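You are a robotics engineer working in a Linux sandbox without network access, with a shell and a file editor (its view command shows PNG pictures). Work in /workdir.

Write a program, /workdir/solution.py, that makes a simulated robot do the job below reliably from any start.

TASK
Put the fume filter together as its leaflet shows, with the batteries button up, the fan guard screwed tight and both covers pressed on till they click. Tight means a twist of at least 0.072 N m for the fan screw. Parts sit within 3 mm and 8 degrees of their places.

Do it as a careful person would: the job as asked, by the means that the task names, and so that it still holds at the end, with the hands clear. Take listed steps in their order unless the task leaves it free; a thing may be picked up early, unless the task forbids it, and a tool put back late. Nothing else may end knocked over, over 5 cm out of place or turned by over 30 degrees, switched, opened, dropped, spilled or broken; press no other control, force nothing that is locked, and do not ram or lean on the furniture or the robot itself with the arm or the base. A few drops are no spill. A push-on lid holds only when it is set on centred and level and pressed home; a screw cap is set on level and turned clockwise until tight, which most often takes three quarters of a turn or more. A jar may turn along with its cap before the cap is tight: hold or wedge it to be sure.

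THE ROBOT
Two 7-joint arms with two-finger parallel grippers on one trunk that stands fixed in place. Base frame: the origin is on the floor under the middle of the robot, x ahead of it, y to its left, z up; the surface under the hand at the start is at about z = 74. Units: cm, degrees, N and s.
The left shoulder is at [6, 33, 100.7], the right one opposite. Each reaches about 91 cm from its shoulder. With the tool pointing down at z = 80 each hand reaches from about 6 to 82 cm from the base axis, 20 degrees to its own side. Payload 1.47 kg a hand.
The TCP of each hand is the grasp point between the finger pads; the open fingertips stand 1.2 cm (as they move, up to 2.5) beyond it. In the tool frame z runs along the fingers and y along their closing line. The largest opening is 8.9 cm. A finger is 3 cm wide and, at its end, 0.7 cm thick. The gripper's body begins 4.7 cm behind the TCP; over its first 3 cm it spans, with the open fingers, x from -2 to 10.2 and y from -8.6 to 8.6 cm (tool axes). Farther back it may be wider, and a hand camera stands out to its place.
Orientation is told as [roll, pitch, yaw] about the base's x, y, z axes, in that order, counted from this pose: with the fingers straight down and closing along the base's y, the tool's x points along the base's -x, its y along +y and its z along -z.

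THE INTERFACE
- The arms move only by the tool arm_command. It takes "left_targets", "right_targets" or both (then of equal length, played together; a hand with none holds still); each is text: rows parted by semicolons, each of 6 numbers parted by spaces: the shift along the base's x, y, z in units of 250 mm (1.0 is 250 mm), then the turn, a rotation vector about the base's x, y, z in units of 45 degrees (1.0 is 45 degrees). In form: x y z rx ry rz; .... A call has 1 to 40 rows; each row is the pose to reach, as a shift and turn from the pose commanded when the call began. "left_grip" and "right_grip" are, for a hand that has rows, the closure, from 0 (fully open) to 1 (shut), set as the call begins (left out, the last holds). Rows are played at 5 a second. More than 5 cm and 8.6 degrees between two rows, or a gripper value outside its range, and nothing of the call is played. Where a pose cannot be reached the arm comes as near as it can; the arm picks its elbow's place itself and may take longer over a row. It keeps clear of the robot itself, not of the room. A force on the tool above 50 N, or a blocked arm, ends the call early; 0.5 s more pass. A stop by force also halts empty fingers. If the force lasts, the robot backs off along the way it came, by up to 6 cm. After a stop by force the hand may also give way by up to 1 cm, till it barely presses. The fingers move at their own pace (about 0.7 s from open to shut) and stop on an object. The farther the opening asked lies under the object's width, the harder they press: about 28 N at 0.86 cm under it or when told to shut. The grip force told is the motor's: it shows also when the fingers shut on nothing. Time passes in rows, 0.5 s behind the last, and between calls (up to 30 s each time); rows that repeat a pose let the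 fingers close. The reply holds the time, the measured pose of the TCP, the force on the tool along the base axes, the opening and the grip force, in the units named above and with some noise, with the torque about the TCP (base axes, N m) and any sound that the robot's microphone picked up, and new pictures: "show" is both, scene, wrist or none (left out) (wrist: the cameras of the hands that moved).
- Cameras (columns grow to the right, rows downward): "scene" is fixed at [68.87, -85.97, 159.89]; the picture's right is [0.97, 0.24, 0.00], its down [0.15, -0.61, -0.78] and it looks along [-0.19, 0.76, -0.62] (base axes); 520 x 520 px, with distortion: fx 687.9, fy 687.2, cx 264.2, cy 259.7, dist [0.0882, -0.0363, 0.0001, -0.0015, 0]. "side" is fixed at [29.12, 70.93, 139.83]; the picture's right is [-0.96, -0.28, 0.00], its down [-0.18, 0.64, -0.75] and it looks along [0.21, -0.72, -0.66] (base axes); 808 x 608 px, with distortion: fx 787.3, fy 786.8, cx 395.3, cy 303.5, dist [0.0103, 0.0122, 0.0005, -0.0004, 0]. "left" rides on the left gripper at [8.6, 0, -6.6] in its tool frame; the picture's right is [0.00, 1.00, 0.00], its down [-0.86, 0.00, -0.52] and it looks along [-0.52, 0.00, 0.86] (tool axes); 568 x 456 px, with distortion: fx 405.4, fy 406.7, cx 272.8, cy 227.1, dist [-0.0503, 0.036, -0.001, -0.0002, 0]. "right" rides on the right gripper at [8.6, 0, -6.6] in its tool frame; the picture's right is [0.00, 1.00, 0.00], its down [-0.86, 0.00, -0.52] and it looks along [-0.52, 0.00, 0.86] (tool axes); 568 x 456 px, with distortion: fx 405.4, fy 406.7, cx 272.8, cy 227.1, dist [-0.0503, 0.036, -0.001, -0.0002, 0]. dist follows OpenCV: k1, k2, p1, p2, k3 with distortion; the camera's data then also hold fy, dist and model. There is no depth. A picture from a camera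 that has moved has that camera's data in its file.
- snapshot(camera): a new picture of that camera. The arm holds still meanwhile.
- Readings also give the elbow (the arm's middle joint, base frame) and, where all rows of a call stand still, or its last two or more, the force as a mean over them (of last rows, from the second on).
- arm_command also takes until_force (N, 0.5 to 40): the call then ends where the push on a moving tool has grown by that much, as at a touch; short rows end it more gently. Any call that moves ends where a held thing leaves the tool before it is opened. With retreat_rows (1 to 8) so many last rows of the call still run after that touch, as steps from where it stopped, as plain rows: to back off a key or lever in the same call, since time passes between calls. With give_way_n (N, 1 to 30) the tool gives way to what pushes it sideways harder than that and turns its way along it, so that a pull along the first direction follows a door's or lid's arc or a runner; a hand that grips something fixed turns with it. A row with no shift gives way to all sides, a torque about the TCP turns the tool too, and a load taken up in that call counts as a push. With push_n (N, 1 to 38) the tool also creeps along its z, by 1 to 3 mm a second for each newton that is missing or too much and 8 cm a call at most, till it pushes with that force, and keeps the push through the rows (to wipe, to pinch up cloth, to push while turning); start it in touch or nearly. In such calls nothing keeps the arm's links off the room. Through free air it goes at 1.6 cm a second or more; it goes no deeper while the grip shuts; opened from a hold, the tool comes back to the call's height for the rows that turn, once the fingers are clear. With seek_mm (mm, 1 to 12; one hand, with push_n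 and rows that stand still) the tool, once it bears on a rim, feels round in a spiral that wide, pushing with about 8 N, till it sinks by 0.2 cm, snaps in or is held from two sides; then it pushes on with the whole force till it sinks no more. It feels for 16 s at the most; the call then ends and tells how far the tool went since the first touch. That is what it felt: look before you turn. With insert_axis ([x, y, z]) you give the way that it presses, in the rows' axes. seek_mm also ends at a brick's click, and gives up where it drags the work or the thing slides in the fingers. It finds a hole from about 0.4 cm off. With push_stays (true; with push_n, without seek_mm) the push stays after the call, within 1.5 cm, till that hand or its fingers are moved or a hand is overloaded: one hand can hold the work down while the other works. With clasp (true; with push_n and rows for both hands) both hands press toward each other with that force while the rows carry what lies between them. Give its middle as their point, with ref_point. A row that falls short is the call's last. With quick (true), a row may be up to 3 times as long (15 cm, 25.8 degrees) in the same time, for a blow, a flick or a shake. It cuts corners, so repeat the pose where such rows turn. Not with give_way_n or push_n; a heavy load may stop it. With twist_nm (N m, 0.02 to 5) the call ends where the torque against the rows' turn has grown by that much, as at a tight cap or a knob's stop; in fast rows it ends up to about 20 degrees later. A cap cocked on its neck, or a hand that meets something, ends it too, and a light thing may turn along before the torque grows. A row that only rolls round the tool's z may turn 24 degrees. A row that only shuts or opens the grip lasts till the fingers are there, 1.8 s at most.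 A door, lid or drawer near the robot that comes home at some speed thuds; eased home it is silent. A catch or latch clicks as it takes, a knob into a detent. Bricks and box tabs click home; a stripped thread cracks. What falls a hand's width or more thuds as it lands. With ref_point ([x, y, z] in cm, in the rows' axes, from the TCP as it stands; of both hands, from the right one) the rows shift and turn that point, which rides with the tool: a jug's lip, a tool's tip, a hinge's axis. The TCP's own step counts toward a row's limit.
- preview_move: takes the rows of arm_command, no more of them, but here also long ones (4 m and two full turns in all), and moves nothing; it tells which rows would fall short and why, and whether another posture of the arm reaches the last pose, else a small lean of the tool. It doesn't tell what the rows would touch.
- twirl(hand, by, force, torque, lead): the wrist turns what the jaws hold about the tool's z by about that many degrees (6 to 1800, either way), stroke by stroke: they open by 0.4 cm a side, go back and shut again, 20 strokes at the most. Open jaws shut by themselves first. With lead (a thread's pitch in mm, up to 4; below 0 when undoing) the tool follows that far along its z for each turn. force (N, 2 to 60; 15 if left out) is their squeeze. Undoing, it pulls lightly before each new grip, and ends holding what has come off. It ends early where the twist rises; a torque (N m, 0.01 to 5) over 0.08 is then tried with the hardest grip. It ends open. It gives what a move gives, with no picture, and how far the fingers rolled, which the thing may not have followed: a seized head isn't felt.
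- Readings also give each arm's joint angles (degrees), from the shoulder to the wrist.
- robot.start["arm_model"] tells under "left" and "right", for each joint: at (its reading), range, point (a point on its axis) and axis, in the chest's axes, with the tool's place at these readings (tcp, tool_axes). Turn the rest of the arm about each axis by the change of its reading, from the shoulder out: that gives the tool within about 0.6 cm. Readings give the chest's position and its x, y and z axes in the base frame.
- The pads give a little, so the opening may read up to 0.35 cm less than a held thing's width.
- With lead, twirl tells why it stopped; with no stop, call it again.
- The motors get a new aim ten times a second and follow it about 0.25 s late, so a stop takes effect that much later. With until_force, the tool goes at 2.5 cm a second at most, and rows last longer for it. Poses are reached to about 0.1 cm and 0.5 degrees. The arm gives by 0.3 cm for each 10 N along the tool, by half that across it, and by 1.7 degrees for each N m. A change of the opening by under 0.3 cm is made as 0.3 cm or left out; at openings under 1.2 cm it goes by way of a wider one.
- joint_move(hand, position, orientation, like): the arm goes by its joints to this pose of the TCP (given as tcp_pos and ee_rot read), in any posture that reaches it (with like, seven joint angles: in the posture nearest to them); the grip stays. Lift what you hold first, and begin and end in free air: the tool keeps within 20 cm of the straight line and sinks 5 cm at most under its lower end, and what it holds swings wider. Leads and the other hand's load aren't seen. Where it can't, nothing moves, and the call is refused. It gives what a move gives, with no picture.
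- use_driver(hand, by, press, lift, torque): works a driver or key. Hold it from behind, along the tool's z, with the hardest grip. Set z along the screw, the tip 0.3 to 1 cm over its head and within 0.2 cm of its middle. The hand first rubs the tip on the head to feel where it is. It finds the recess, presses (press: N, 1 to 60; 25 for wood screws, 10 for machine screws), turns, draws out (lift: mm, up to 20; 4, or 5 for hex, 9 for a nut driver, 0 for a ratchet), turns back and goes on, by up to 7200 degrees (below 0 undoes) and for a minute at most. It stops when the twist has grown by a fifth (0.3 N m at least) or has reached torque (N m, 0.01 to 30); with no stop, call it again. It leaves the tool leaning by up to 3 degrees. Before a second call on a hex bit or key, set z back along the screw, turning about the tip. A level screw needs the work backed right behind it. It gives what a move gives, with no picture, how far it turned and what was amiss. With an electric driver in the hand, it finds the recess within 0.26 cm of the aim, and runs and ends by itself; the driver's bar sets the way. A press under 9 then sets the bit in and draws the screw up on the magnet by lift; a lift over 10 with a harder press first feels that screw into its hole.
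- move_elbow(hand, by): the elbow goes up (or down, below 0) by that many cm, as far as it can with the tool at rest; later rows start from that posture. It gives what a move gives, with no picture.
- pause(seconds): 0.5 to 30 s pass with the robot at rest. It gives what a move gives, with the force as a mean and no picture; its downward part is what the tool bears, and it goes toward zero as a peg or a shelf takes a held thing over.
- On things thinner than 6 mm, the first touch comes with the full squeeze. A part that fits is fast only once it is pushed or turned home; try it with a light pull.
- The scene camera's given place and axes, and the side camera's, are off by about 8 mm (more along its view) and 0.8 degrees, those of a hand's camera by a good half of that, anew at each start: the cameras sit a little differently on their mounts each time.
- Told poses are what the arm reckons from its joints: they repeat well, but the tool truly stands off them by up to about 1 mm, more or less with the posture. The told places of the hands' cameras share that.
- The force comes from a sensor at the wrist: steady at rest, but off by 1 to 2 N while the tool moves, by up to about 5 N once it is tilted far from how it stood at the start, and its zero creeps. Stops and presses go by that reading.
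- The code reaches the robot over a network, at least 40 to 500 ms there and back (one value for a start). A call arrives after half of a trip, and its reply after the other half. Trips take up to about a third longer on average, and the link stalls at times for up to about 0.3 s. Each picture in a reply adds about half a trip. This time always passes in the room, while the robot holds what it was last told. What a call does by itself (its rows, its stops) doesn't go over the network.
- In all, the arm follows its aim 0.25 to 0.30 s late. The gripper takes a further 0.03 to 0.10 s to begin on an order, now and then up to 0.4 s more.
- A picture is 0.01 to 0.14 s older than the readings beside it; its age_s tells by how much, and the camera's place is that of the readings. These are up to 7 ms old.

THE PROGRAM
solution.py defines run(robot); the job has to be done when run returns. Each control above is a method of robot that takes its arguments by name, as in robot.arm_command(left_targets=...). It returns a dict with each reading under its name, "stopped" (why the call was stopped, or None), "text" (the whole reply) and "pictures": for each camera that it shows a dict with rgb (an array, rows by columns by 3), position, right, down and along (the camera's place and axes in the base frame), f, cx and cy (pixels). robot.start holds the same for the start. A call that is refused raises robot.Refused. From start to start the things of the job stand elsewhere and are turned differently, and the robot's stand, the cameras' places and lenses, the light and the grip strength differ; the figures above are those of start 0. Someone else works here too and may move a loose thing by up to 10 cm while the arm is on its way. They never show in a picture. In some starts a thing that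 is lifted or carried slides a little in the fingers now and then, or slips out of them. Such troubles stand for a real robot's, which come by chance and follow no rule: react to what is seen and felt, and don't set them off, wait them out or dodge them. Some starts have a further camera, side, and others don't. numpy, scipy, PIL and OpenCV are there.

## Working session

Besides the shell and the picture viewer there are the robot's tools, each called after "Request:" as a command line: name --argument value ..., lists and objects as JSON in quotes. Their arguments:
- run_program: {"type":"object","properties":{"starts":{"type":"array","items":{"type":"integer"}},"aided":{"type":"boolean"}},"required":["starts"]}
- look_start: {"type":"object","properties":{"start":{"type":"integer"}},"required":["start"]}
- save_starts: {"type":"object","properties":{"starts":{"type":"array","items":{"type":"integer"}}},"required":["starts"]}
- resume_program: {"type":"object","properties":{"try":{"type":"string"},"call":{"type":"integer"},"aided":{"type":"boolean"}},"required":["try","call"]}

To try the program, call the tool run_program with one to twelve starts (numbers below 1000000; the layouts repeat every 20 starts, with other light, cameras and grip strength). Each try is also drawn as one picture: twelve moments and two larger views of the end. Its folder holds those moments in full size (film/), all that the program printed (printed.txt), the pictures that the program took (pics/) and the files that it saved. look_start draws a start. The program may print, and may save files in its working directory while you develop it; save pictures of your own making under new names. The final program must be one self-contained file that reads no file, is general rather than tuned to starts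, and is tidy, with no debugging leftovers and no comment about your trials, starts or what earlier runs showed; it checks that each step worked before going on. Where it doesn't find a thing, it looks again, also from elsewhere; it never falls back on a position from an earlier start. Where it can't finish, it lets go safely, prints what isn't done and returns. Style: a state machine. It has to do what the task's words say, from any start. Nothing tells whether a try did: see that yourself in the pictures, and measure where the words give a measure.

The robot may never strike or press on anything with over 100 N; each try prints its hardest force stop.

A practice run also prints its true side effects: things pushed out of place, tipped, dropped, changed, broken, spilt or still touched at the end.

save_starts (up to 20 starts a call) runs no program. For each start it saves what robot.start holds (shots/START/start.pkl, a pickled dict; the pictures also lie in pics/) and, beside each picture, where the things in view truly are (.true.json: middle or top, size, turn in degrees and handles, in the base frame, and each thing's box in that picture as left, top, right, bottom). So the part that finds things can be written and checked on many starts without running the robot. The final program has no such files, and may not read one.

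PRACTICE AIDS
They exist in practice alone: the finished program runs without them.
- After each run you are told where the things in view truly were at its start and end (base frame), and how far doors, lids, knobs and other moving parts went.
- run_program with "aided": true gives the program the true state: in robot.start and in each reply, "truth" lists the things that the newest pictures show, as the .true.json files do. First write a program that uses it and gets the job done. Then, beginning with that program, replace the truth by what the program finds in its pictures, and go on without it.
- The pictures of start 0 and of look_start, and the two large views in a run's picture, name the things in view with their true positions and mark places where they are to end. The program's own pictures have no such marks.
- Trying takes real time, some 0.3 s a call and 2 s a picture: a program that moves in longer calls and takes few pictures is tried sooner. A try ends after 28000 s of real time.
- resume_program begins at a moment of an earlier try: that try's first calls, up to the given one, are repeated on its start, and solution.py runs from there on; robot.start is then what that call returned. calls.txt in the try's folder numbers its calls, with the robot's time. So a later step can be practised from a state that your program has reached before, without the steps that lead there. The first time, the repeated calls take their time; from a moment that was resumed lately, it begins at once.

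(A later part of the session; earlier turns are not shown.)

```bash
cd /workdir; cat src/i_job.py
```

```text
# --------------------------------------------------------------------------- the job

class State(enum.Enum):
    CALIBRATE = enum.auto()
    SURVEY = enum.auto()
    PLAN = enum.auto()
    TAKE = enum.auto()
    DRIVE = enum.auto()
    FIT = enum.auto()
    PRESS = enum.auto()
    CHECK = enum.auto()
    SET_DOWN = enum.auto()
    LOCATE = enum.auto()
    REVIEW = enum.auto()
    RECOVER = enum.auto()
    FINISH = enum.auto()
    END = enum.auto()


FIRST_LOOKS = ((55, -6, 32), (55, -6, 42), (55, -18, 36), (55, 8, 36), (44, 0, 36))
CALIBRATION_VIEWS = ((90, 31, 28), (0, 0, 20), (90, 0, 18), (90, 31, 19), (180, 15, 20), (270, 0, 18),
                     (0, -15, 22), (180, 35, 22), (90, 50, 20), (225, 20, 20))
SURVEY_ATTITUDES = ((90, 31), (0, 5), (90, 0))
PECKS = 0.13 * np.array([(0, 0), (-1, 0), (1, 0), (-0.3, -1), (0.3, 1), (-2, 0), (2, 0), (-1, 1), (1, -1)])
COVERS, THIN = (BLUE_COVER, GREEN_COVER), (SCREW, DRIVER)
MOST_SETBACKS = 10  # for each step
SNUG, TIGHTENING = 0.04, 0.11  # N m
PITCH = 0.8  # mm
MOST_OFF_AXIS = 0.9  # how far the driver may have slid off the tool's axis
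TIGHT_TIP = 2.0     # the height of the driver's tip in a screw that is all the way down


class Job:
    """The state machine: each state is a method that returns the next state."""

    def __init__(self, robot):
        self.robot, self.world = robot, World()
        self.rig = Rig(robot, self.world)
        self.steps = leaflet_steps()
        self.state = State.CALIBRATE
        self.calibrated = False
        self.surveys = self.setbacks = self.redone = 0
        self.survey_due = 3                           # at so many setbacks all is looked over anew
        self.part = self.transfer = self.then = None  # what is being moved, how, and to what end
        self.detour = None                            # the step that stands a screw in the rack
        self.located = None                           # a part that was lost and has just been found again

    @property
    def arm(self):
        return self.rig.arm

    @property
    def step(self):
        return self.detour or next((step for step in self.steps if not step.part), None)

    @property
    def loose_screws(self):
        return [step for step in self.steps if step.kind is SCREW and not step.tight]

    def planner(self, part):
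        return Planner(self.world, part, {hand: arm.aim for hand, arm in self.rig.arms.items()})

    def run(self):
        while self.state is not State.END:
            checkpoint(self)  #DEV
            try:
                self.state = getattr(self, self.state.name.lower())()
            except (Trouble, self.robot.Refused) as trouble:
                print(f"{self.state.name.lower()}, {self.step.kind.name if self.step else 'end'}: {trouble}")
                note("TROUBLE", trouble)  #DEV
                self.setbacks += 1
                self.state = State.RECOVER
            if self.setbacks > MOST_SETBACKS and self.state is not State.END:
                self.state = State.FINISH if self.setbacks <= MOST_SETBACKS + 3 else State.END
        self.report()

    def report(self):
        undone = [step.kind.name for step in self.steps if not step.part]
        undone += ["tightening a screw"] * len(self.loose_screws)
        print("Not done: " + ", ".join(undone) if undone else "The fume filter is put together.")

    # ----- finding things

    def calibrate(self):
        """Finds the housing, and from it how the cameras and fingers of both hands sit."""
        world, rig = self.world, self.rig
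        for hand in reversed(HANDS):
            rig.arms[hand].set_opening(OPEN)
            rig.arms[hand].swing(parked(hand))
        rig.arm = rig.arms["right"]
        x, y, away = FIRST_LOOKS[self.setbacks % len(FIRST_LOOKS)]
        self.arm.swing(aimed_at(facing("right", 90, 31), np.array([x, y, DECK]), away))
        housing, match = spot_housing(self.arm.look())
        if match < 0.4:
            raise Trouble("the housing is not seen")
        world.housing, world.leaflet = housing, housing @ shift(0, 13.5, TABLE_TOP) @ turn(X, LEAFLET_SLOPE)
        for hand in HANDS:
            mount = rig.arms[hand].mount = Mount()
            poses = [aimed_at(facing(hand, yaw, pitch), world.housing[:3, 3], away + self.setbacks)
                     for yaw, pitch, away in CALIBRATION_VIEWS]
            poses = [pose for pose in poses if Space(world, hand).room(pose, OPEN) > 0.3][:6]
            housing = calibrate(rig.views_from(hand, poses), world.housing) if poses else None
            if housing is None:
                raise Trouble("the housing is not seen clearly")
            if hand == "right":
                world.housing = housing
            mount.base = world.housing @ inverse(housing)
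        self.calibrated, self.setbacks = True, 0
        return State.SURVEY

    def survey(self):
        """Looks over the whole bench, each time from other places, and takes stock of the loose parts."""
        world, rig, views, self.detour = self.world, self.rig, [], None
        yaw, pitch = SURVEY_ATTITUDES[self.surveys % len(SURVEY_ATTITUDES)]
        end = 30 + 3 * (self.surveys % 4)
        for hand in sorted(HANDS, key=lambda hand: hand != self.arm.hand):
            spots = [(-SIDE[hand] * x, y, BOARD_TOP) for y, xs in ((4, (2, 16, end)), (-13, (end, 16, 2)))
                     for x in xs]
            poses = [rig.outlook(hand, yaw, pitch, spot, 28) for spot in place(world.housing, spots)]
            views += rig.views_from(hand, [pose for pose in poses if pose is not None])
        if self.surveys:
            world.follow(views)
        elif (foot := spot_leaflet(views, world.housing)) is not None:
            world.leaflet = foot
        self.surveys, self.survey_due, world.obstacles = self.surveys + 1, self.setbacks + 3, Boxes()
        world.parts = [part for part in world.parts if part.fitted
                       or not (part is self.part or Search(world, part.kind, views, part).misses(part.pose))]
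        self.part = None
        for kind in KINDS:
            self.take_stock(kind, views)
        if world.loose(self.step.kind) or world.lying_on_housing():
            return State.PLAN
        world.mishaps.clear()
        self.part = Part(self.step.kind, world.housing @ self.step.seat)
        if self.is_seated(self.step, self.part, rig.views_of(self.part.pose[:3, 3])):
            world.parts.append(self.part)
            return State.PRESS if self.part.kind in COVERS else self.step_done()
        self.part = None
        raise Trouble("the part is not found")

    def take_stock(self, kind, views):
        """Finds the parts of a kind in the views; a doubtful find is looked at from close by."""
        world, shunned = self.world, []
        if kind is DRIVER and not any(part.kind is DRIVER for part in world.parts):
            pose, merit = Search(world, kind, views).in_stand()
            note("driver", six(inverse(world.housing) @ pose), merit)  #DEV
            if merit > 0.3:
                world.parts.append(Part(kind, pose))
        thorough = self.surveys > 1 and kind is self.step.kind
        while sum(part.kind is kind for part in world.parts) < kind.count and len(shunned) < 3:
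            found = Search(world, kind, views).best(thorough or bool(shunned), shunned)
            if not found or found[1] < 0.15:
                return
            note("found", kind.name, six(inverse(world.housing) @ found[0]), round(found[1], 2))  #DEV
            part = Part(kind, found[0])
            world.parts.append(part)
            if not (found[1] > 0.5 and world.stands_plainly(part) or self.inspect(part)):
                world.parts.remove(part)
                shunned.append(found[0])

    def inspect(self, part, point=None, away=19):
        """Looks for a part from several sides, round a point or its last known place.
        Returns whether it is found."""
        point = part.pose[:3, 3] if point is None else point
        seats = [raised(self.world.housing @ step.seat, over) for step in self.steps
                 if step.kind is part.kind and not step.part for over in np.arange(0, step.entry, 1.4)]
        for _ in range(3):
            views = self.rig.views_of(point, away)
            search = Search(self.world, part.kind, views, part)
            hints = [pose for pose in [part.pose] + seats if np.linalg.norm(pose[:3, 3] - point) < 5]
            found = views and search.near(point, hints)
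            note("inspect", part.kind.name, found and (six(inverse(self.world.housing) @ found[0]), round(found[1], 2)))  #DEV
            if not found or found[1] < (0.4 if away < 25 else 0.2):
                return False
            part.pose = search.righted(found[0], views)
            for view in views: show(view, part.kind.edges, part.pose, "inspect")  #DEV
            if away < 25 and np.linalg.norm(part.pose[:3, 3] - point) < 1.5 + max(part.kind.size) / 2:
                return True
            point, away = part.pose[:3, 3], 19
        return False

    def locate(self):
        """Finds the part in hand again: in its seat, near its last place, or by a new survey."""
        world, part, step = self.world, self.part, self.step
        seat = world.housing @ step.seat
        if part.kind is step.kind and distance(part.pose, seat) < 8:
            views = self.rig.views_of(place(seat, part.kind.size[2] / 2 * Z))
            if self.is_seated(step, part, views):
                return State.PRESS if part.kind in COVERS else self.step_done()
        point = np.r_[part.pose[:2, 3], world.floor(part.pose[None, :3, 3], part) + 1]
        if self.inspect(part, point) or self.inspect(part, point, 32):
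            self.located = part
            return State.PRESS if step.presses < 2 and self.is_stuck(step, part) else State.PLAN
        return State.SURVEY

    def is_stuck(self, step, part):
        """Whether a part stands upright in a step's seat, well past the rim."""
        pose = inverse(self.world.housing @ step.seat) @ part.pose
        return (part.kind is step.kind and part.kind not in (FAN, GUARD, SCREW, DRIVER) and pose[2, 2] > 0.99
                and np.linalg.norm(pose[:2, 3]) < 0.3 and pose[2, 3] < step.entry - 0.8)

    def is_seated(self, step, part, views):
        """Whether the views show a part in a step's seat; if so, its pose is set to that."""
        if not views:
            return False
        self.world.follow(views)
        kind, seat = part.kind, self.world.housing @ step.seat
        search = Search(self.world, kind, views, part)
        if step in RACK_STEPS:
            seat, merit = search.in_rack() or (seat, 0.0)
            seated = merit > 0.4
        elif kind is SCREW:
            seated = self.world.has_screw(seat, views)
        elif kind is DRIVER:
            seat, merit = search.in_stand()
            seated = merit > 0.3
            note("seated?", six(inverse(self.world.housing) @ seat), round(merit, 2))  #DEV
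        else:
            pose, merit = search.fitted(seat, views, (0.1, 0.1, 0.3, 1.5, 1.5, 1.5))
            off, turned = (0.22, 2.5) if kind in COVERS + (FAN, GUARD) else (0.3, 5)
            seated = merit > 0.4 and distance(pose, seat) < off and swivel(pose, seat) < turned
            note("seated?", six(inverse(seat) @ pose), round(merit, 2)); show(views[0], kind.edges, pose, "seat")  #DEV
        if seated:
            part.pose = seat
        return seated

    def review(self):
        """Sees whether the guard, or else the bare fan, is still in its seat; if not, it is to fit again."""
        stack = [step for step in self.steps if step.kind in (FAN, GUARD) and step.part][-1:]
        screws = [step for step in self.steps if step.kind is SCREW and step.part]
        views = stack and self.rig.views_of(stack[0].part.pose[:3, 3])
        if not views or any(self.is_seated(step, step.part, views) for step in stack + screws):
            self.world.in_doubt = False
            return State.PLAN
        for step in screws:
            self.take_back(step)
        self.part, stack[0].part = stack[0].part, None
        self.part.fitted, self.world.in_doubt = False, self.part.kind is GUARD
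        self.redone += 1
        return State.PLAN if self.inspect(self.part) else State.SURVEY

    def take_back(self, step):
        self.world.parts.remove(step.part)
        step.part, step.tight = None, False
        self.redone += 1

    # ----- moving a part

    def plan(self):
        """Picks a transfer: into the seat, else to a better place, else of a neighbour out of the way.
        What lies on the housing is taken first."""
        self.detour = None
        step, lying = self.step, self.world.lying_on_housing()
        if step is None:
            return State.FINISH
        if self.world.in_doubt and not lying:
            return State.REVIEW
        planners = [self.planner(part) for part in lying[:1] or self.world.loose(step.kind)]
        if not planners or self.setbacks >= self.survey_due:
            self.part = None
            return State.SURVEY
        self.part, self.transfer = planners[0].part, None
        if self.part.kind is step.kind and (step.kind is DRIVER or not (lying[1:] or self.world.in_doubt)):
            self.plan_step(planners)
        if not self.transfer:
            self.plan_staging(planners)
        if not self.transfer:
            raise Trouble("there is no way to take the part")
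        self.part = self.transfer.part
        t = self.transfer; note("plan", self.part.kind.name, t.hand, self.then.name, "rack" * bool(self.detour), "tilt", round(t.grip.tilt), "w", t.grip.width, round(t.opening, 1), "cost", round(t.cost, 2), six(inverse(self.world.housing) @ t.pose), six(t.goal))  #DEV
        return State.TAKE

    def plan_step(self, planners):
        """Looks for a transfer that does the step, or else stands its screw in the rack."""
        step = self.step
        if step.kind is DRIVER and self.loose_screws:
            self.transfer, self.then = planners[0].driving([s.part.pose for s in self.loose_screws]), State.DRIVE
        for target in [step] + (self.world.free_racks() if step.kind is SCREW else []):
            if not self.transfer:
                self.transfer, self.then = cheapest(planner.fitting(target) for planner in planners), State.FIT
                self.detour = target if self.transfer and target is not step else None

    def plan_staging(self, planners):
        """Looks for a transfer to a free place: of the part, or else of one that may be in the way."""
        world, kind = self.world, self.part.kind
        needed = self.part.boxes + (SCREW.boxes.at(world.housing @ RACK).grown(2) if kind is SCREW else Boxes())
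        gaps = {part: part.boxes.gap(needed, 5) for part in world.parts
                if not part.fitted and part.kind not in (kind, DRIVER)}
        planners = planners + [self.planner(part) for part in sorted(gaps, key=gaps.get) if gaps[part] < 4]
        stagings = (planner.staging(self.next_step(planner.part)) for planner in planners)
        self.transfer, self.then = next(filter(None, stagings), None), State.SET_DOWN

    def next_step(self, part):
        """The step that a loose part is to do next."""
        if part.kind is SCREW:
            return (self.world.free_racks(part) or RACK_STEPS)[0]
        return next(step for step in self.steps if step.kind is part.kind and not step.part)

    def sight(self, slack):
        """Looks at the part that is to be taken, and moves the grip along with it. Returns whether it is seen."""
        transfer, view = self.transfer, self.arm.look()
        pose, merit = Search(self.world, self.part.kind, [view], self.part).track(transfer.pose, [view])
        note("sight", six(shift(*-transfer.pose[:3, 3]) @ pose @ inverse(transfer.pose) @ shift(*transfer.pose[:3, 3])), round(merit, 2)); show(view, self.part.kind.edges, pose, "sight")  #DEV
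        seen = merit > (0.3 if self.part.kind is DRIVER else 0.4) and distance(pose, transfer.pose) < slack
        if seen:
            transfer.take = pose @ inverse(transfer.pose) @ transfer.take
            transfer.pose = self.part.pose = pose
        return seen

    def aim_at_rack(self):
        """Corrects the goal by a view from above: with a screw in the fingers, the rack is seen edge on."""
        world, rig, hand = self.world, self.rig, self.arm.hand
        point = (world.housing @ self.detour.seat)[:3, 3]
        poses = (rig.outlook(hand, yaw, pitch, point, 17) for pitch in (31, 10) for yaw in (90, 45, 135))
        views = rig.views_from(hand, [pose for pose in poses if pose is not None][:1])
        moved = world.holder_shift(self.detour, views) if views else None
        if moved is not None:
            self.transfer.goal = inverse(world.housing) @ moved @ world.housing @ self.transfer.goal

    def take(self):
        """Goes to the part by sight, grips it and lifts it."""
        transfer, rig, planner = self.transfer, self.rig, self.planner(self.part)
        rig.use(transfer.hand)
        arm = self.arm
        self.world.mishaps.append(transfer)
        if self.detour:
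            self.aim_at_rack()
        arm.set_opening(transfer.opening)
        rig.travel(planner.hover(transfer.take, transfer.opening))
        located, self.located = self.located, None
        if not self.sight(1.0) and self.part is not located:  # something may hide it from here
            raise Trouble("the part is not where it was")
        if planner.room_to_take(transfer.hand, transfer.take, transfer.grip.width, transfer.opening) < 0.08:
            self.setbacks += 0.5
            return State.PLAN
        if arm.feel(raised(transfer.take, 0.5), 4, 1.0):
            raise Trouble("the fingers met something")
        self.sight(0.4)
        if self.part.kind is SCREW and transfer.grip.tilt > 1:  # so low that the fingertips touch what it lies on
            arm.steer(raised(transfer.take, 0.3), 2)
            if arm.feel(raised(arm.aim, -0.6), 2, 0.15):
                transfer.pose = raised(transfer.pose, arm.tool[2, 3] - transfer.take[2, 3])
        else:
            arm.steer(transfer.take, 1, until_force=4)
        note("at take", six(inverse(transfer.take) @ arm.tool))  #DEV
        rig.grasp(transfer)
        self.world.mishaps.clear()
        arm.glide(raised(arm.aim, 4.0 if self.part.kind is DRIVER else 3.0), 1.5)
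        return self.then

    def set_down(self):
        """Stands the held part on a free place."""
        rig = self.rig
        goal = self.world.housing @ self.transfer.goal
        rig.come_down(rig.carrying(goal, 1.5))
        self.arm.glide(rig.carrying(goal, 0.9), 0.5, until_force=3)
        if rig.lower(goal, 2, beyond=0.9) > 0.8:
            self.world.obstacles += rig.part.kind.boxes.at(goal).grown(1.0)
            raise Trouble("something is in the way")
        rig.release()
        self.setbacks += 0.5
        rig.rise()
        return State.PLAN if self.inspect(self.part) else State.LOCATE

    def aim_point(self, views):
        """The pose at which the held part is to be let go, as views from over the seat show it."""
        world, step, load = self.world, self.step, self.rig.load.at(views[-1].tool).grown(0.1)
        if step.holder:
            moved = world.holder_shift(step, views[-1:], load) if views[-1].tool[2, 2] < -0.98 else None
            return (np.eye(4) if moved is None else moved) @ world.housing @ self.transfer.goal
        world.follow(views[-1:], self.part, load)
        goal = world.housing @ self.transfer.goal
        if step.kind is SCREW:
            hole = world.screw_hole(goal, views[-1:], load)
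            if hole is None:
                raise Trouble("the guard is not seen in its seat")
            goal = placed_at(goal, hole - (step.entry + SCREW_TIP) * Z)
        return goal

    def fit(self):
        """Brings the held part over its seat, aims by sight, lowers it by feel and lets go."""
        rig, arm, step = self.rig, self.arm, self.step
        rim = step.entry - step.fall
        for attempt in range(3):
            views = rig.come_down(rig.carrying(self.world.housing @ self.transfer.goal, rim + 1.0))
            if not rig.hold_seen and step.kind is not DRIVER:  # the driver has no other place to go
                raise Trouble("the part is not seen in the fingers")
            goal = self.aim_point(views)
            if step.kind not in THIN and (rig.slid or attempt):
                rig.gauge(raised(goal, rim), views)
            if Space(self.world, arm.hand, self.part).room(rig.carrying(goal, step.slack), arm.width) < 0:
                raise Trouble("the part has slid too far in the fingers")
            arm.steer(rig.carrying(goal, rim + 0.25), until_force=4)
            note("aimed", six(shift(*-goal[:3, 3]) @ rig.held @ inverse(goal) @ shift(*goal[:3, 3])))  #DEV
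            arm.sounds = ""
            if (self.peck if step.kind in THIN else self.insert)(goal, rim):
                return self.let_go(goal)
            arm.glide(raised(arm.aim, goal[2, 3] + rim + 1.0 - rig.held[2, 3]), 1.0)
        raise Trouble("the part does not go in")

    def insert(self, goal, rim):
        """Lowers the held part into its seat, feeling round where it is caught. Returns whether it is in."""
        rig, arm, slack = self.rig, self.arm, self.step.slack
        if rig.lower(goal, 3, rim) < slack:
            return True
        arm.look()  #DEV
        sunk = arm.play([arm.aim], push_n=8, seek_mm=2.5)
        note("sought", six(shift(*-goal[:3, 3]) @ rig.held @ inverse(goal) @ shift(*goal[:3, 3])), arm.reading["text"].split("chest axes")[1][70:])  #DEV
        snapped = sunk and self.part.kind in COVERS and rig.held[2, 3] < goal[2, 3] + 0.6
        return snapped or rig.lower(goal, 3, rim) < slack

    def peck(self, goal, rim):
        """Lowers a thin part at one spot after another, till it finds its hole: dragged about, it would
        turn in the fingers. Returns whether it is in."""
        rig, arm = self.rig, self.arm
        ahead = frame(Z, arm.tool[:3, 1])[:3, :2]
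        for spot in PECKS:
            if spot.any():
                arm.look()  #DEV
                arm.glide(raised(arm.aim, goal[2, 3] + rim + 0.4 - rig.held[2, 3]), 0.5)
                arm.steer(rig.carrying(shift(*ahead @ spot) @ goal, rim + 0.2), 2)
                note("peck", six(shift(*-goal[:3, 3]) @ rig.held @ inverse(goal) @ shift(*goal[:3, 3])))  #DEV
            if rig.lower(goal, 2, rim, -0.1) < self.step.slack:
                return True
        return False

    def let_go(self, goal):
        """Lets go of the part in its seat: a thin one once it bears on something, a cover after a push."""
        rig, arm, kind = self.rig, self.arm, self.part.kind
        if kind in THIN:
            rig.lower(goal, 1.5)
        clicked = kind in COVERS and arm.press((12, 22))
        rig.release()
        if kind is SCREW and not self.detour:
            self.run_down(goal)
        arm.glide(raised(arm.aim, 5), 2.0)
        return self.step_done() if clicked else State.PRESS if kind in COVERS else State.CHECK

    def run_down(self, screw):
        """Turns a screw that stands on its thread with the fingers, till it is snug."""
        arm = self.arm
        head = np.r_[screw[:2, 3], self.part.pose[2, 3] + HEAD]
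        start = frame(-Z, arm.tool[:3, 1], head + (fingertip(0.9) - 0.1) * Z)
        arm.steer(start, 2)
        tell(self.robot, arm, "before")  #DEV
        arm.call("twirl", hand=arm.hand, by=1800, lead=PITCH, torque=SNUG)
        arm.commanded = arm.told
        tell(self.robot, arm, "twirl")  #DEV

    def press(self):
        """Presses a part that has not gone home yet, with the shut fingers on its middle."""
        rig, arm, step = self.rig, self.arm, self.step
        top = place(self.world.housing @ step.seat, step.kind.size[2] / 2 * Z)
        pose = placed_at(facing(arm.hand, 90), top + fingertip(0) * Z)
        step.presses += 1
        rig.rise()
        arm.set_opening(0)
        rig.travel(raised(pose, 4))
        arm.sounds = ""
        arm.feel(raised(pose, -0.5), 3)
        home = arm.press((20, 30, 38) if step.kind in COVERS else (8,)) or arm.tool[2, 3] - pose[2, 3] < 0.1
        arm.glide(raised(pose, 6), 2.0)
        arm.set_opening(OPEN)
        if not home:
            raise Trouble("the part does not go home")
        return self.step_done() if step.kind in COVERS else State.CHECK

    def check(self):
        """Sees whether the part that was let go is in its seat."""
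        if not self.is_seated(self.step, self.part, [self.arm.look()]):
            raise Trouble("the part is not seen in its seat")
        return self.step_done()

    def step_done(self):
        if self.detour:
            self.setbacks += 0.5
        elif self.part.kind is DRIVER and self.loose_screws:
            self.setbacks += 1
            for step in self.loose_screws:
                if not self.is_seated(step, step.part, self.rig.views_of(step.part.pose[:3, 3])):
                    self.take_back(step)
        else:
            self.part.fitted, self.step.part = True, self.part
            self.setbacks, self.survey_due = self.redone, self.redone + 3
        self.part = self.transfer = None
        return State.PLAN

    # ----- screws

    def drive(self):
        """Tightens the screws with the driver in the hand; it then goes back into its stand."""
        for step in self.loose_screws:
            for _ in range(4):
                if step.tight or not self.aim_driver(step.part.pose):
                    break
                step.tight = self.turn_screw()
        return State.FIT

    def aim_driver(self, screw):
        """Sets the driver's tip over the head of the screw at a pose. Returns whether that could be done."""
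        rig, arm, world, planner = self.rig, self.arm, self.world, self.planner(self.part)
        head = place(screw, -SCREW_TIP * Z)
        hover = planner.pointing(arm.hand, head + 2.1 * Z, rig.hold)
        if hover is None:
            return False
        views = rig.come_down(hover)
        if not rig.hold_seen or angle_between(rig.hold[:3, 2], -Z) > 4.5:
            return False
        load = rig.load.at(views[-1].tool).grown(0.1)
        world.follow(views[-1:], self.part, load)
        hole = world.screw_hole(screw, views[-1:], load)
        if hole is None:
            return False
        pose = planner.pointing(arm.hand, np.r_[hole[:2], head[2] + 0.7], rig.hold)
        note("driver hold", six(rig.hold @ turn(X, 180)))  #DEV
        if pose is None or abs(rig.hold[0, 3]) > MOST_OFF_AXIS:
            return False
        arm.steer(pose, until_force=4)
        return True

    def turn_screw(self):
        """Drives the screw under the driver's tip. Returns whether it ends all the way down and tight."""
        rig, arm = self.rig, self.arm
        start = arm.aim
        stopped = arm.call("use_driver", hand=arm.hand, by=3600, press=10, lift=4, torque=TIGHTENING)
        arm.commanded = arm.told
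        note(arm.reading["text"].split("chest axes")[1][70:], "tip", place(inverse(self.world.housing) @ rig.held, DRIVER_TIP * Z))  #DEV
        down = abs(place(rig.held, DRIVER_TIP * Z)[2] - self.world.level(TIGHT_TIP)) < 0.3
        arm.glide(raised(arm.aim, start[2, 3] + 2.5 - arm.aim[2, 3]), 1.0)
        arm.swing(raised(start, 2.5))
        return down and "twist has grown" in (stopped or "")

    # ----- setbacks and the end

    def recover(self):
        """Sets a held part down for a new grip, where that can be done; else looks for the part again."""
        rig = self.rig
        if not self.calibrated:
            return State.CALIBRATE
        self.world.in_doubt |= self.step is not None and self.step.kind is GUARD
        if rig.part and not self.arm.gripped:
            rig.lose()
        rig.rise()
        if not rig.part:
            self.arm.set_opening(OPEN)
            return State.LOCATE if self.part else State.PLAN
        self.transfer.take, self.transfer.pose = self.arm.tool, rig.held
        planner, step = self.planner(rig.part), self.next_step(rig.part)
        if step in RACK_STEPS and self.then is State.FIT and not self.detour:  # it goes back where it stood
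            self.detour, self.transfer.goal = step, placed_at(self.transfer.goal, step.seat[:3, 3] + step.fall * Z)
            return State.FIT
        placings = () if rig.part.kind is DRIVER else planner.placings(step)
        transfer = next(filter(None, (planner.putting(self.transfer, goals) for goals in placings)), None)
        if transfer:
            self.transfer, self.then, self.detour = transfer, State.SET_DOWN, None
        return self.then

    def finish(self):
        """Lets go of what is still held, where it bears on something, and takes the hand aside."""
        rig = self.rig
        if rig.part and self.arm.gripped:
            self.arm.feel(raised(self.arm.aim, self.world.level(TABLE_TOP) - rig.held[2, 3]), 3, 1.0)
            rig.release()
        rig.part = None
        if self.calibrated:
            rig.rise()
            rig.travel(parked(self.arm.hand))
        return State.END


def run(robot):
    Job(robot).run()
```

```bash
cd /workdir; cat src/h_arm.py
```

```text
# --------------------------------------------------------------------------- moving

class Arm:
    """One arm: keeps track of the commanded pose and moves by absolute poses."""

    def __init__(self, robot, hand):
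        self.robot, self.hand, self.mount = robot, hand, Mount()
        self.reading = robot.start
        self.commanded = self.told
        self.gripped = None  # the opening at which the fingers stopped on a part
        self.sounds = ""

    def read(self, name):
        return self.reading[f"{self.hand}_{name}"]

    @property
    def told(self):
        pose = shift(*self.read("tcp_pos"))
        pose[:3, :3] = Rotation.from_euler("xyz", self.read("ee_rot"), degrees=True).as_matrix()
        return pose @ DOWN

    @property
    def tool(self):
        return self.mount.base @ self.told @ self.mount.tool

    @property
    def aim(self):
        return self.mount.base @ self.commanded @ self.mount.tool

    @property
    def width(self):
        return self.read("grip_width")

    def as_told(self, pose):
        return inverse(self.mount.base) @ pose @ inverse(self.mount.tool)

    def call(self, control, **arguments):
        self.reading = getattr(self.robot, control)(**arguments)
        self.sounds += str(self.reading.get("heard") or "")
        if self.gripped and self.width < self.gripped - 0.3:
            self.gripped, self.commanded = None, self.told
            raise Trouble("the part has left the fingers")
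        return self.reading["stopped"]

    def play(self, poses, opening=None, **options):
        """Plays poses as rows. Returns why the call was stopped, or None."""
        poses = [self.as_told(pose) for pose in poses]
        rows = [np.r_[(pose[:3, 3] - self.commanded[:3, 3]) / 25,
                      rotation_vector(pose @ inverse(self.commanded)) / 45] for pose in poses]
        options[f"{self.hand}_targets"] = ";".join(" ".join(f"{v:.6f}" for v in row) for row in rows)
        if opening is not None:
            options[f"{self.hand}_grip"] = float(np.clip(1 - opening / OPEN, 0, 1))
        stopped = self.call("arm_command", **options)
        strayed = stopped or distance(self.told, poses[-1]) > 1.5 or "push_n" in options
        self.commanded = self.told if strayed else poses[-1]
        return stopped

    def glide(self, target, step=3.0, rest=0, **options):
        """Goes straight to a pose, step cm a row, and stays there for rest rows."""
        count = math.ceil(max(distance(target, self.aim) / step, swivel(target, self.aim) / 7, 1e-6))
        return self.play(straight(self.aim, target, min(count, 40 - rest)) + [target] * rest, **options)

    def follow(self, legs):
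        """Plays the legs of a route, coming to rest at each corner."""
        poses = [pose for leg in legs for pose in leg + leg[-1:]]
        for first in range(0, len(poses), 40):
            stopped = self.play(poses[first:first + 40])
            if stopped:
                return stopped
        return None

    def steer(self, target, steps=3, **options):
        """Goes to a pose in a few calls, each making up for what the one before fell short."""
        for pose in straight(self.tool, target, steps):
            stopped = self.glide(pose @ inverse(self.tool) @ self.aim, 0.5, **options)
            if stopped:
                return stopped
        return None

    def feel(self, target, force, step=0.5):
        """Goes to a pose, or as far as a touch: a stop past which a further go does not get."""
        for go in range(4):
            before = self.tool
            if not self.glide(target, step, until_force=force):
                return False
            if go and distance(before, self.tool) < 0.1:
                break
        return True

    def press(self, pushes):
        """Presses along the tool, ever harder, till something is heard to snap. Returns whether it was."""
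        for push in pushes:
            if "snap" not in self.sounds:
                self.play([self.aim] * 8, push_n=push)
        return "snap" in self.sounds

    def set_opening(self, opening):
        self.gripped = None
        self.play([self.aim], opening)

    def swing(self, target):
        """Goes by the joints to a pose in free air. Unlike rows, this ends in the posture that was planned."""
        told = self.as_told(target)
        angles = Rotation.from_matrix((told @ inverse(DOWN))[:3, :3]).as_euler("xyz", degrees=True)
        stopped = self.call("joint_move", hand=self.hand, position=told[:3, 3].tolist(),
                            orientation=angles.tolist(), like=posture(self.hand, target)[0].tolist())
        self.commanded = self.told if stopped else told
        return stopped

    def look(self):
        return View(self.robot.snapshot(camera=self.hand)["pictures"][self.hand], self.width, self.mount)


GLANCES = ((0, 0), (90, 0), (90, 50), (180, 10), (45, 15), (135, 15), (90, 31), (0, 15), (45, -10))


def parked(hand):
    return placed_at(facing(hand, 60), (28, SIDE[hand] * 50, 105))


class Rig:
    """The two arms at the bench: one works while the other waits aside."""

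    def __init__(self, robot, world):
        self.world = world
        self.arms = {hand: Arm(robot, hand) for hand in HANDS}
        self.arm = self.arms["right"]
        self.part = self.hold = None  # the part in the fingers, and its pose in the tool
        self.hold_seen = False        # whether the last look bore that pose out
        self.slid = False             # whether it has slid by a way that is not known in full

    @property
    def load(self):
        return self.part.kind.boxes.at(self.hold) if self.part else Boxes()

    @property
    def held(self):
        return self.arm.tool @ self.hold

    def use(self, hand):
        if hand != self.arm.hand:
            self.travel(parked(self.arm.hand))
            self.arm = self.arms[hand]

    def rise(self):
        """Goes straight up until the fingers and their load are over the parts."""
        lowest = (finger_boxes(round(self.arm.width, 1)) + self.load).at(self.arm.tool).corners()[..., 2].min()
        way = self.world.level(BOARD_TOP + TRAVEL_HEIGHT) - lowest
        if way > 0.1:
            self.arm.glide(raised(self.arm.aim, way), 2.0)

    def travel(self, goal):
        """Goes to a pose over the things: with a load on a straight way, else by the joints."""
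        arm, space = self.arm, Space(self.world, self.arm.hand, self.part)
        legs = space.route(arm.aim, goal, arm.width, self.load)
        if legs is None and not self.part:
            self.rise()
            arm.swing(parked(arm.hand))
            legs = space.route(arm.aim, goal, arm.width)
        if legs is None:
            raise NoWay("the arm finds no way")
        stopped = arm.follow(legs) if self.part else any(self.sweep(leg, space) for leg in legs)
        if stopped or distance(arm.tool, goal) > 0.8 or swivel(arm.tool, goal) > 3:
            raise Trouble("the arm was stopped on its way")

    def sweep(self, leg, space):
        """Goes along a leg by the joints; where that is refused, by rows. Returns whether it was stopped."""
        arm = self.arm
        try:
            return any(arm.swing(pose) for pose in space.swings(arm.aim, leg, arm.width))
        except arm.robot.Refused:
            nearest = np.argmin([distance(pose, arm.aim) + swivel(pose, arm.aim) for pose in leg])
            return arm.glide(leg[nearest]) or arm.follow([leg[nearest:]])

    def outlook(self, hand, yaw, pitch, point, away):
        """A free pose from which the hand's camera sees a point from about so far; or None."""
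        space = Space(self.world, hand)
        for more in range(0, 10, 2):
            pose = aimed_at(facing(hand, yaw, pitch), point, away + more)
            lowest = (finger_boxes(OPEN) + hand_boxes(OPEN)).at(pose).corners()[..., 2].min()
            if lowest > self.world.level(BOARD_TOP + TRAVEL_HEIGHT) and space.room(pose, OPEN) > 0.6:
                return pose
        return None

    def views_from(self, hand, poses):
        self.use(hand)
        views = []
        for pose in poses:
            with contextlib.suppress(NoWay):
                self.travel(pose)
                views.append(self.arm.look())
        return views

    def views_of(self, point, away=19):
        """Up to four views of a point from different sides, by the hand that is best placed for it."""
        poses = {hand: [self.outlook(hand, yaw, pitch, point, away) for yaw, pitch in GLANCES] for hand in HANDS}
        hand = max(HANDS, key=lambda hand: 2 * sum(pose is not None for pose in poses[hand][:4])
                   + 1.5 * (hand == self.arm.hand) + SIDE[hand] * point[1] / 20)
        return self.views_from(hand, [pose for pose in poses[hand] if pose is not None][:4])

    def grasp(self, transfer):
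        """Shuts the fingers on a part and checks that they hold it as planned."""
        arm, kind, width = self.arm, transfer.part.kind, transfer.grip.width
        hold = squared(kind, inverse(arm.tool) @ transfer.pose)
        arm.set_opening(0.0 if kind in (SCREW, DRIVER) else width - 0.9)
        least = width - 0.4 if kind is not SCREW else 0.8 if transfer.grip.fits else 0.35
        if not least < arm.width < width + (0.4 if kind is not SCREW or transfer.grip.fits else 1.5):
            arm.set_opening(transfer.opening)
            raise Trouble("the fingers missed the part")
        if kind is DRIVER and (arm.width > 3.27) != (abs(hold[1, 1]) > 0.7):  # its sides look much alike
            hold, transfer.goal = hold @ turn(Z, 90), transfer.goal @ turn(Z, 90)
        arm.gripped, self.part, self.hold, self.slid = arm.width, transfer.part, hold, False

    def slid_fit(self, views, guess, pivot, shifts, depth):
        """The best fit of the held part, from guesses that are shifted and spun in the plane of the pads.
        The pivot's y axis stands square to that plane; along its z axis the guess is good to depth."""
        tries = [(fit_pose(views, self.part.kind.edges, pivot @ shift(*way) @ turn(Y, spin) @ inverse(pivot) @ guess,
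                           (0.3, 0.03, depth, 0.2, 0.5, 0.2), NEAR, pivot=pivot), spin)
                 for way in shifts for spin in (0, -5, 5, -10, 10)]
        return max(tries, key=lambda entry: entry[0].share - 0.1 * distance(entry[0].pose, guess)
                   - 0.015 * abs(entry[1]))[0]

    def driver_fit(self, views, guess):
        """The best fit of the held driver, which leans ever more between the pads as it works."""
        tool = views[-1].tool
        ray = frame(guess[:3, 3] - views[-1].eye, tool[:3, 1], tool[:3, 3])
        fits = [fit_pose(views, DRIVER.edges, ray @ shift(0.3 * k) @ turn(Y, lean) @ inverse(ray) @ guess,
                         (0.3, 0.03, 0.15, 0.2, 3, 6), NEAR, pivot=tool)
                for k in range(-6, 7) for lean in (0, -4, 4, -8, 8)]
        return max(fits, key=lambda fit: fit.support(1.3) / max(fit.count, 1))

    def screw_fit(self, views, guess):
        """The best fit of the held screw, moved only in the ways that the camera can tell."""
        from_above = abs(self.hold[2, 2]) > 0.98
        spreads = (0.15, 0.02, 0.02, 3, 2, 0.1) if from_above else (0.02, 0.02, 0.15, 3, 0.1, 0.1)
        return fit_pose(views, SCREW.edges, guess, spreads, NEAR[1:], pivot=guess @ shift(z=HEAD))

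    def block_fit(self, views, guess):
        """The best fit of any other held part: as it was gripped, unless it has plainly slid."""
        view = views[-1]
        fit = fit_pose(views, self.part.kind.edges, guess, (0.1, 0.03, 0.015, 0.2, 0.3, 0.2), NEAR[1:],
                       pivot=view.tool @ shift(z=fingertip(self.arm.width) - 0.8))
        if fit.share < 0.8:
            ray = frame(guess[:3, 3] - view.eye, view.tool[:3, 1], guess[:3, 3])
            shifts = [(0.3 * k, 0, depth) for k in range(-3, 4) for depth in (0, -0.2, 0.35)]
            slid = self.slid_fit(views, guess, ray, shifts, 0.025)
            note("slid?", round(fit.share, 2), round(slid.share, 2))  #DEV
            if slid.share > fit.share + 0.2:
                fit, self.slid = slid, True
        return fit

    def check_hold(self, views):
        """Measures how the part sits in the fingers."""
        tool, kind = views[-1].tool, self.part.kind
        fit = {DRIVER: self.driver_fit, SCREW: self.screw_fit}.get(kind, self.block_fit)(views, tool @ self.hold)
        note("hold", kind.name, (inverse(tool) @ fit.pose)[:3, 3], six(inverse(tool) @ fit.pose @ inverse(self.hold))[3:], (inverse(tool) @ fit.pose - self.hold)[:3, 3], round(fit.share, 2), fit.count, "SLID" * self.slid); show(views[-1], kind.edges, fit.pose, "hold")  #DEV
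        self.hold_seen = fit.share > 0.3
        if self.hold_seen:
            self.hold = inverse(tool) @ fit.pose

    def come_down(self, tool):
        """Brings the held part down to a pose of the tool and checks its hold.
        Returns views that show it before different grounds, all as from that pose."""
        self.travel(raised(tool, 2.5))
        views = [self.arm.look()]
        self.arm.glide(tool, 1.0, until_force=5)
        views.append(self.arm.look())
        views = [view.as_from(views[-1]) for view in views]
        self.check_hold(views)
        return views

    def gauge(self, pose, views):
        """Feels how far the held part has slid along the camera's line of sight, which the views cannot
        tell: sets it down on a rim, beside the pose in which its foot is level with that rim."""
        arm, kind, view = self.arm, self.part.kind, views[-1]
        space, beside = Space(self.world, arm.hand, self.part), 0.6 * unit(arm.tool[:3, 1] * (1, 1, 0))
        outward = np.copysign(1, beside @ (pose - self.world.housing)[:3, 3])
        pose = max((shift(*side * beside) @ pose for side in (outward, -outward)),
                   key=lambda pose: space.room(self.carrying(pose, 1.0), arm.width, self.load))
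        arm.steer(self.carrying(pose, 0.8), 2, until_force=4)
        if arm.feel(self.carrying(pose, -0.7), 2, 0.06):
            guess, lower = view.tool @ self.hold, self.held[2, 3] - pose[2, 3]
            foot = place(guess, -kind.size[2] / 2 * np.sign(guess[2, 2]) * Z)
            way = (foot - view.eye) * lower / (view.eye[2] - foot[2])
            fit = self.slid_fit(views, shift(*way) @ guess, frame(-Z, view.tool[:3, 1], foot + way), [(0, 0, 0)], 0.003)
            note("gauge", round(lower, 2), six(inverse(view.tool) @ fit.pose @ inverse(guess) @ view.tool), round(fit.share, 2)); show(view, kind.edges, fit.pose, "hold")  #DEV
            self.hold, self.slid = inverse(view.tool) @ fit.pose, False
        arm.glide(raised(arm.aim, pose[2, 3] + 0.9 - self.held[2, 3]), 0.5)

    def carrying(self, pose, over=0.0):
        """The tool's pose that has the held part so far over a pose."""
        return raised(pose, over) @ inverse(self.hold)

    def lower(self, pose, force, rim=0.0, beyond=0.3):
        """Lowers the held part to a little beyond a pose, or till it bears on something; it creeps
        past a rim that lies so far over the pose. Returns how far over the pose it ends."""
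        for over, step in ((max(rim - 0.3, -beyond), 0.06), (-beyond, 0.3)):
            way = pose[2, 3] + over - self.held[2, 3]
            if way < -0.1 and self.arm.feel(raised(self.arm.aim, way), force, step):
                break
        note("lowered", six(shift(*-pose[:3, 3]) @ self.held @ inverse(pose) @ shift(*pose[:3, 3])))  #DEV
        return self.held[2, 3] - pose[2, 3]

    def lose(self):
        """Takes note that the held part has fallen: it lies somewhere under the hand."""
        floor = self.world.floor(self.held[None, :3, 3], self.part)[0]
        self.part.pose = raised(self.held, floor + 1 - self.held[2, 3])
        self.part = self.hold = None

    def release(self):
        self.part.pose = self.held
        self.arm.set_opening(np.clip(self.arm.width + 0.8, 1.8, OPEN))
        self.part = self.hold = None
```

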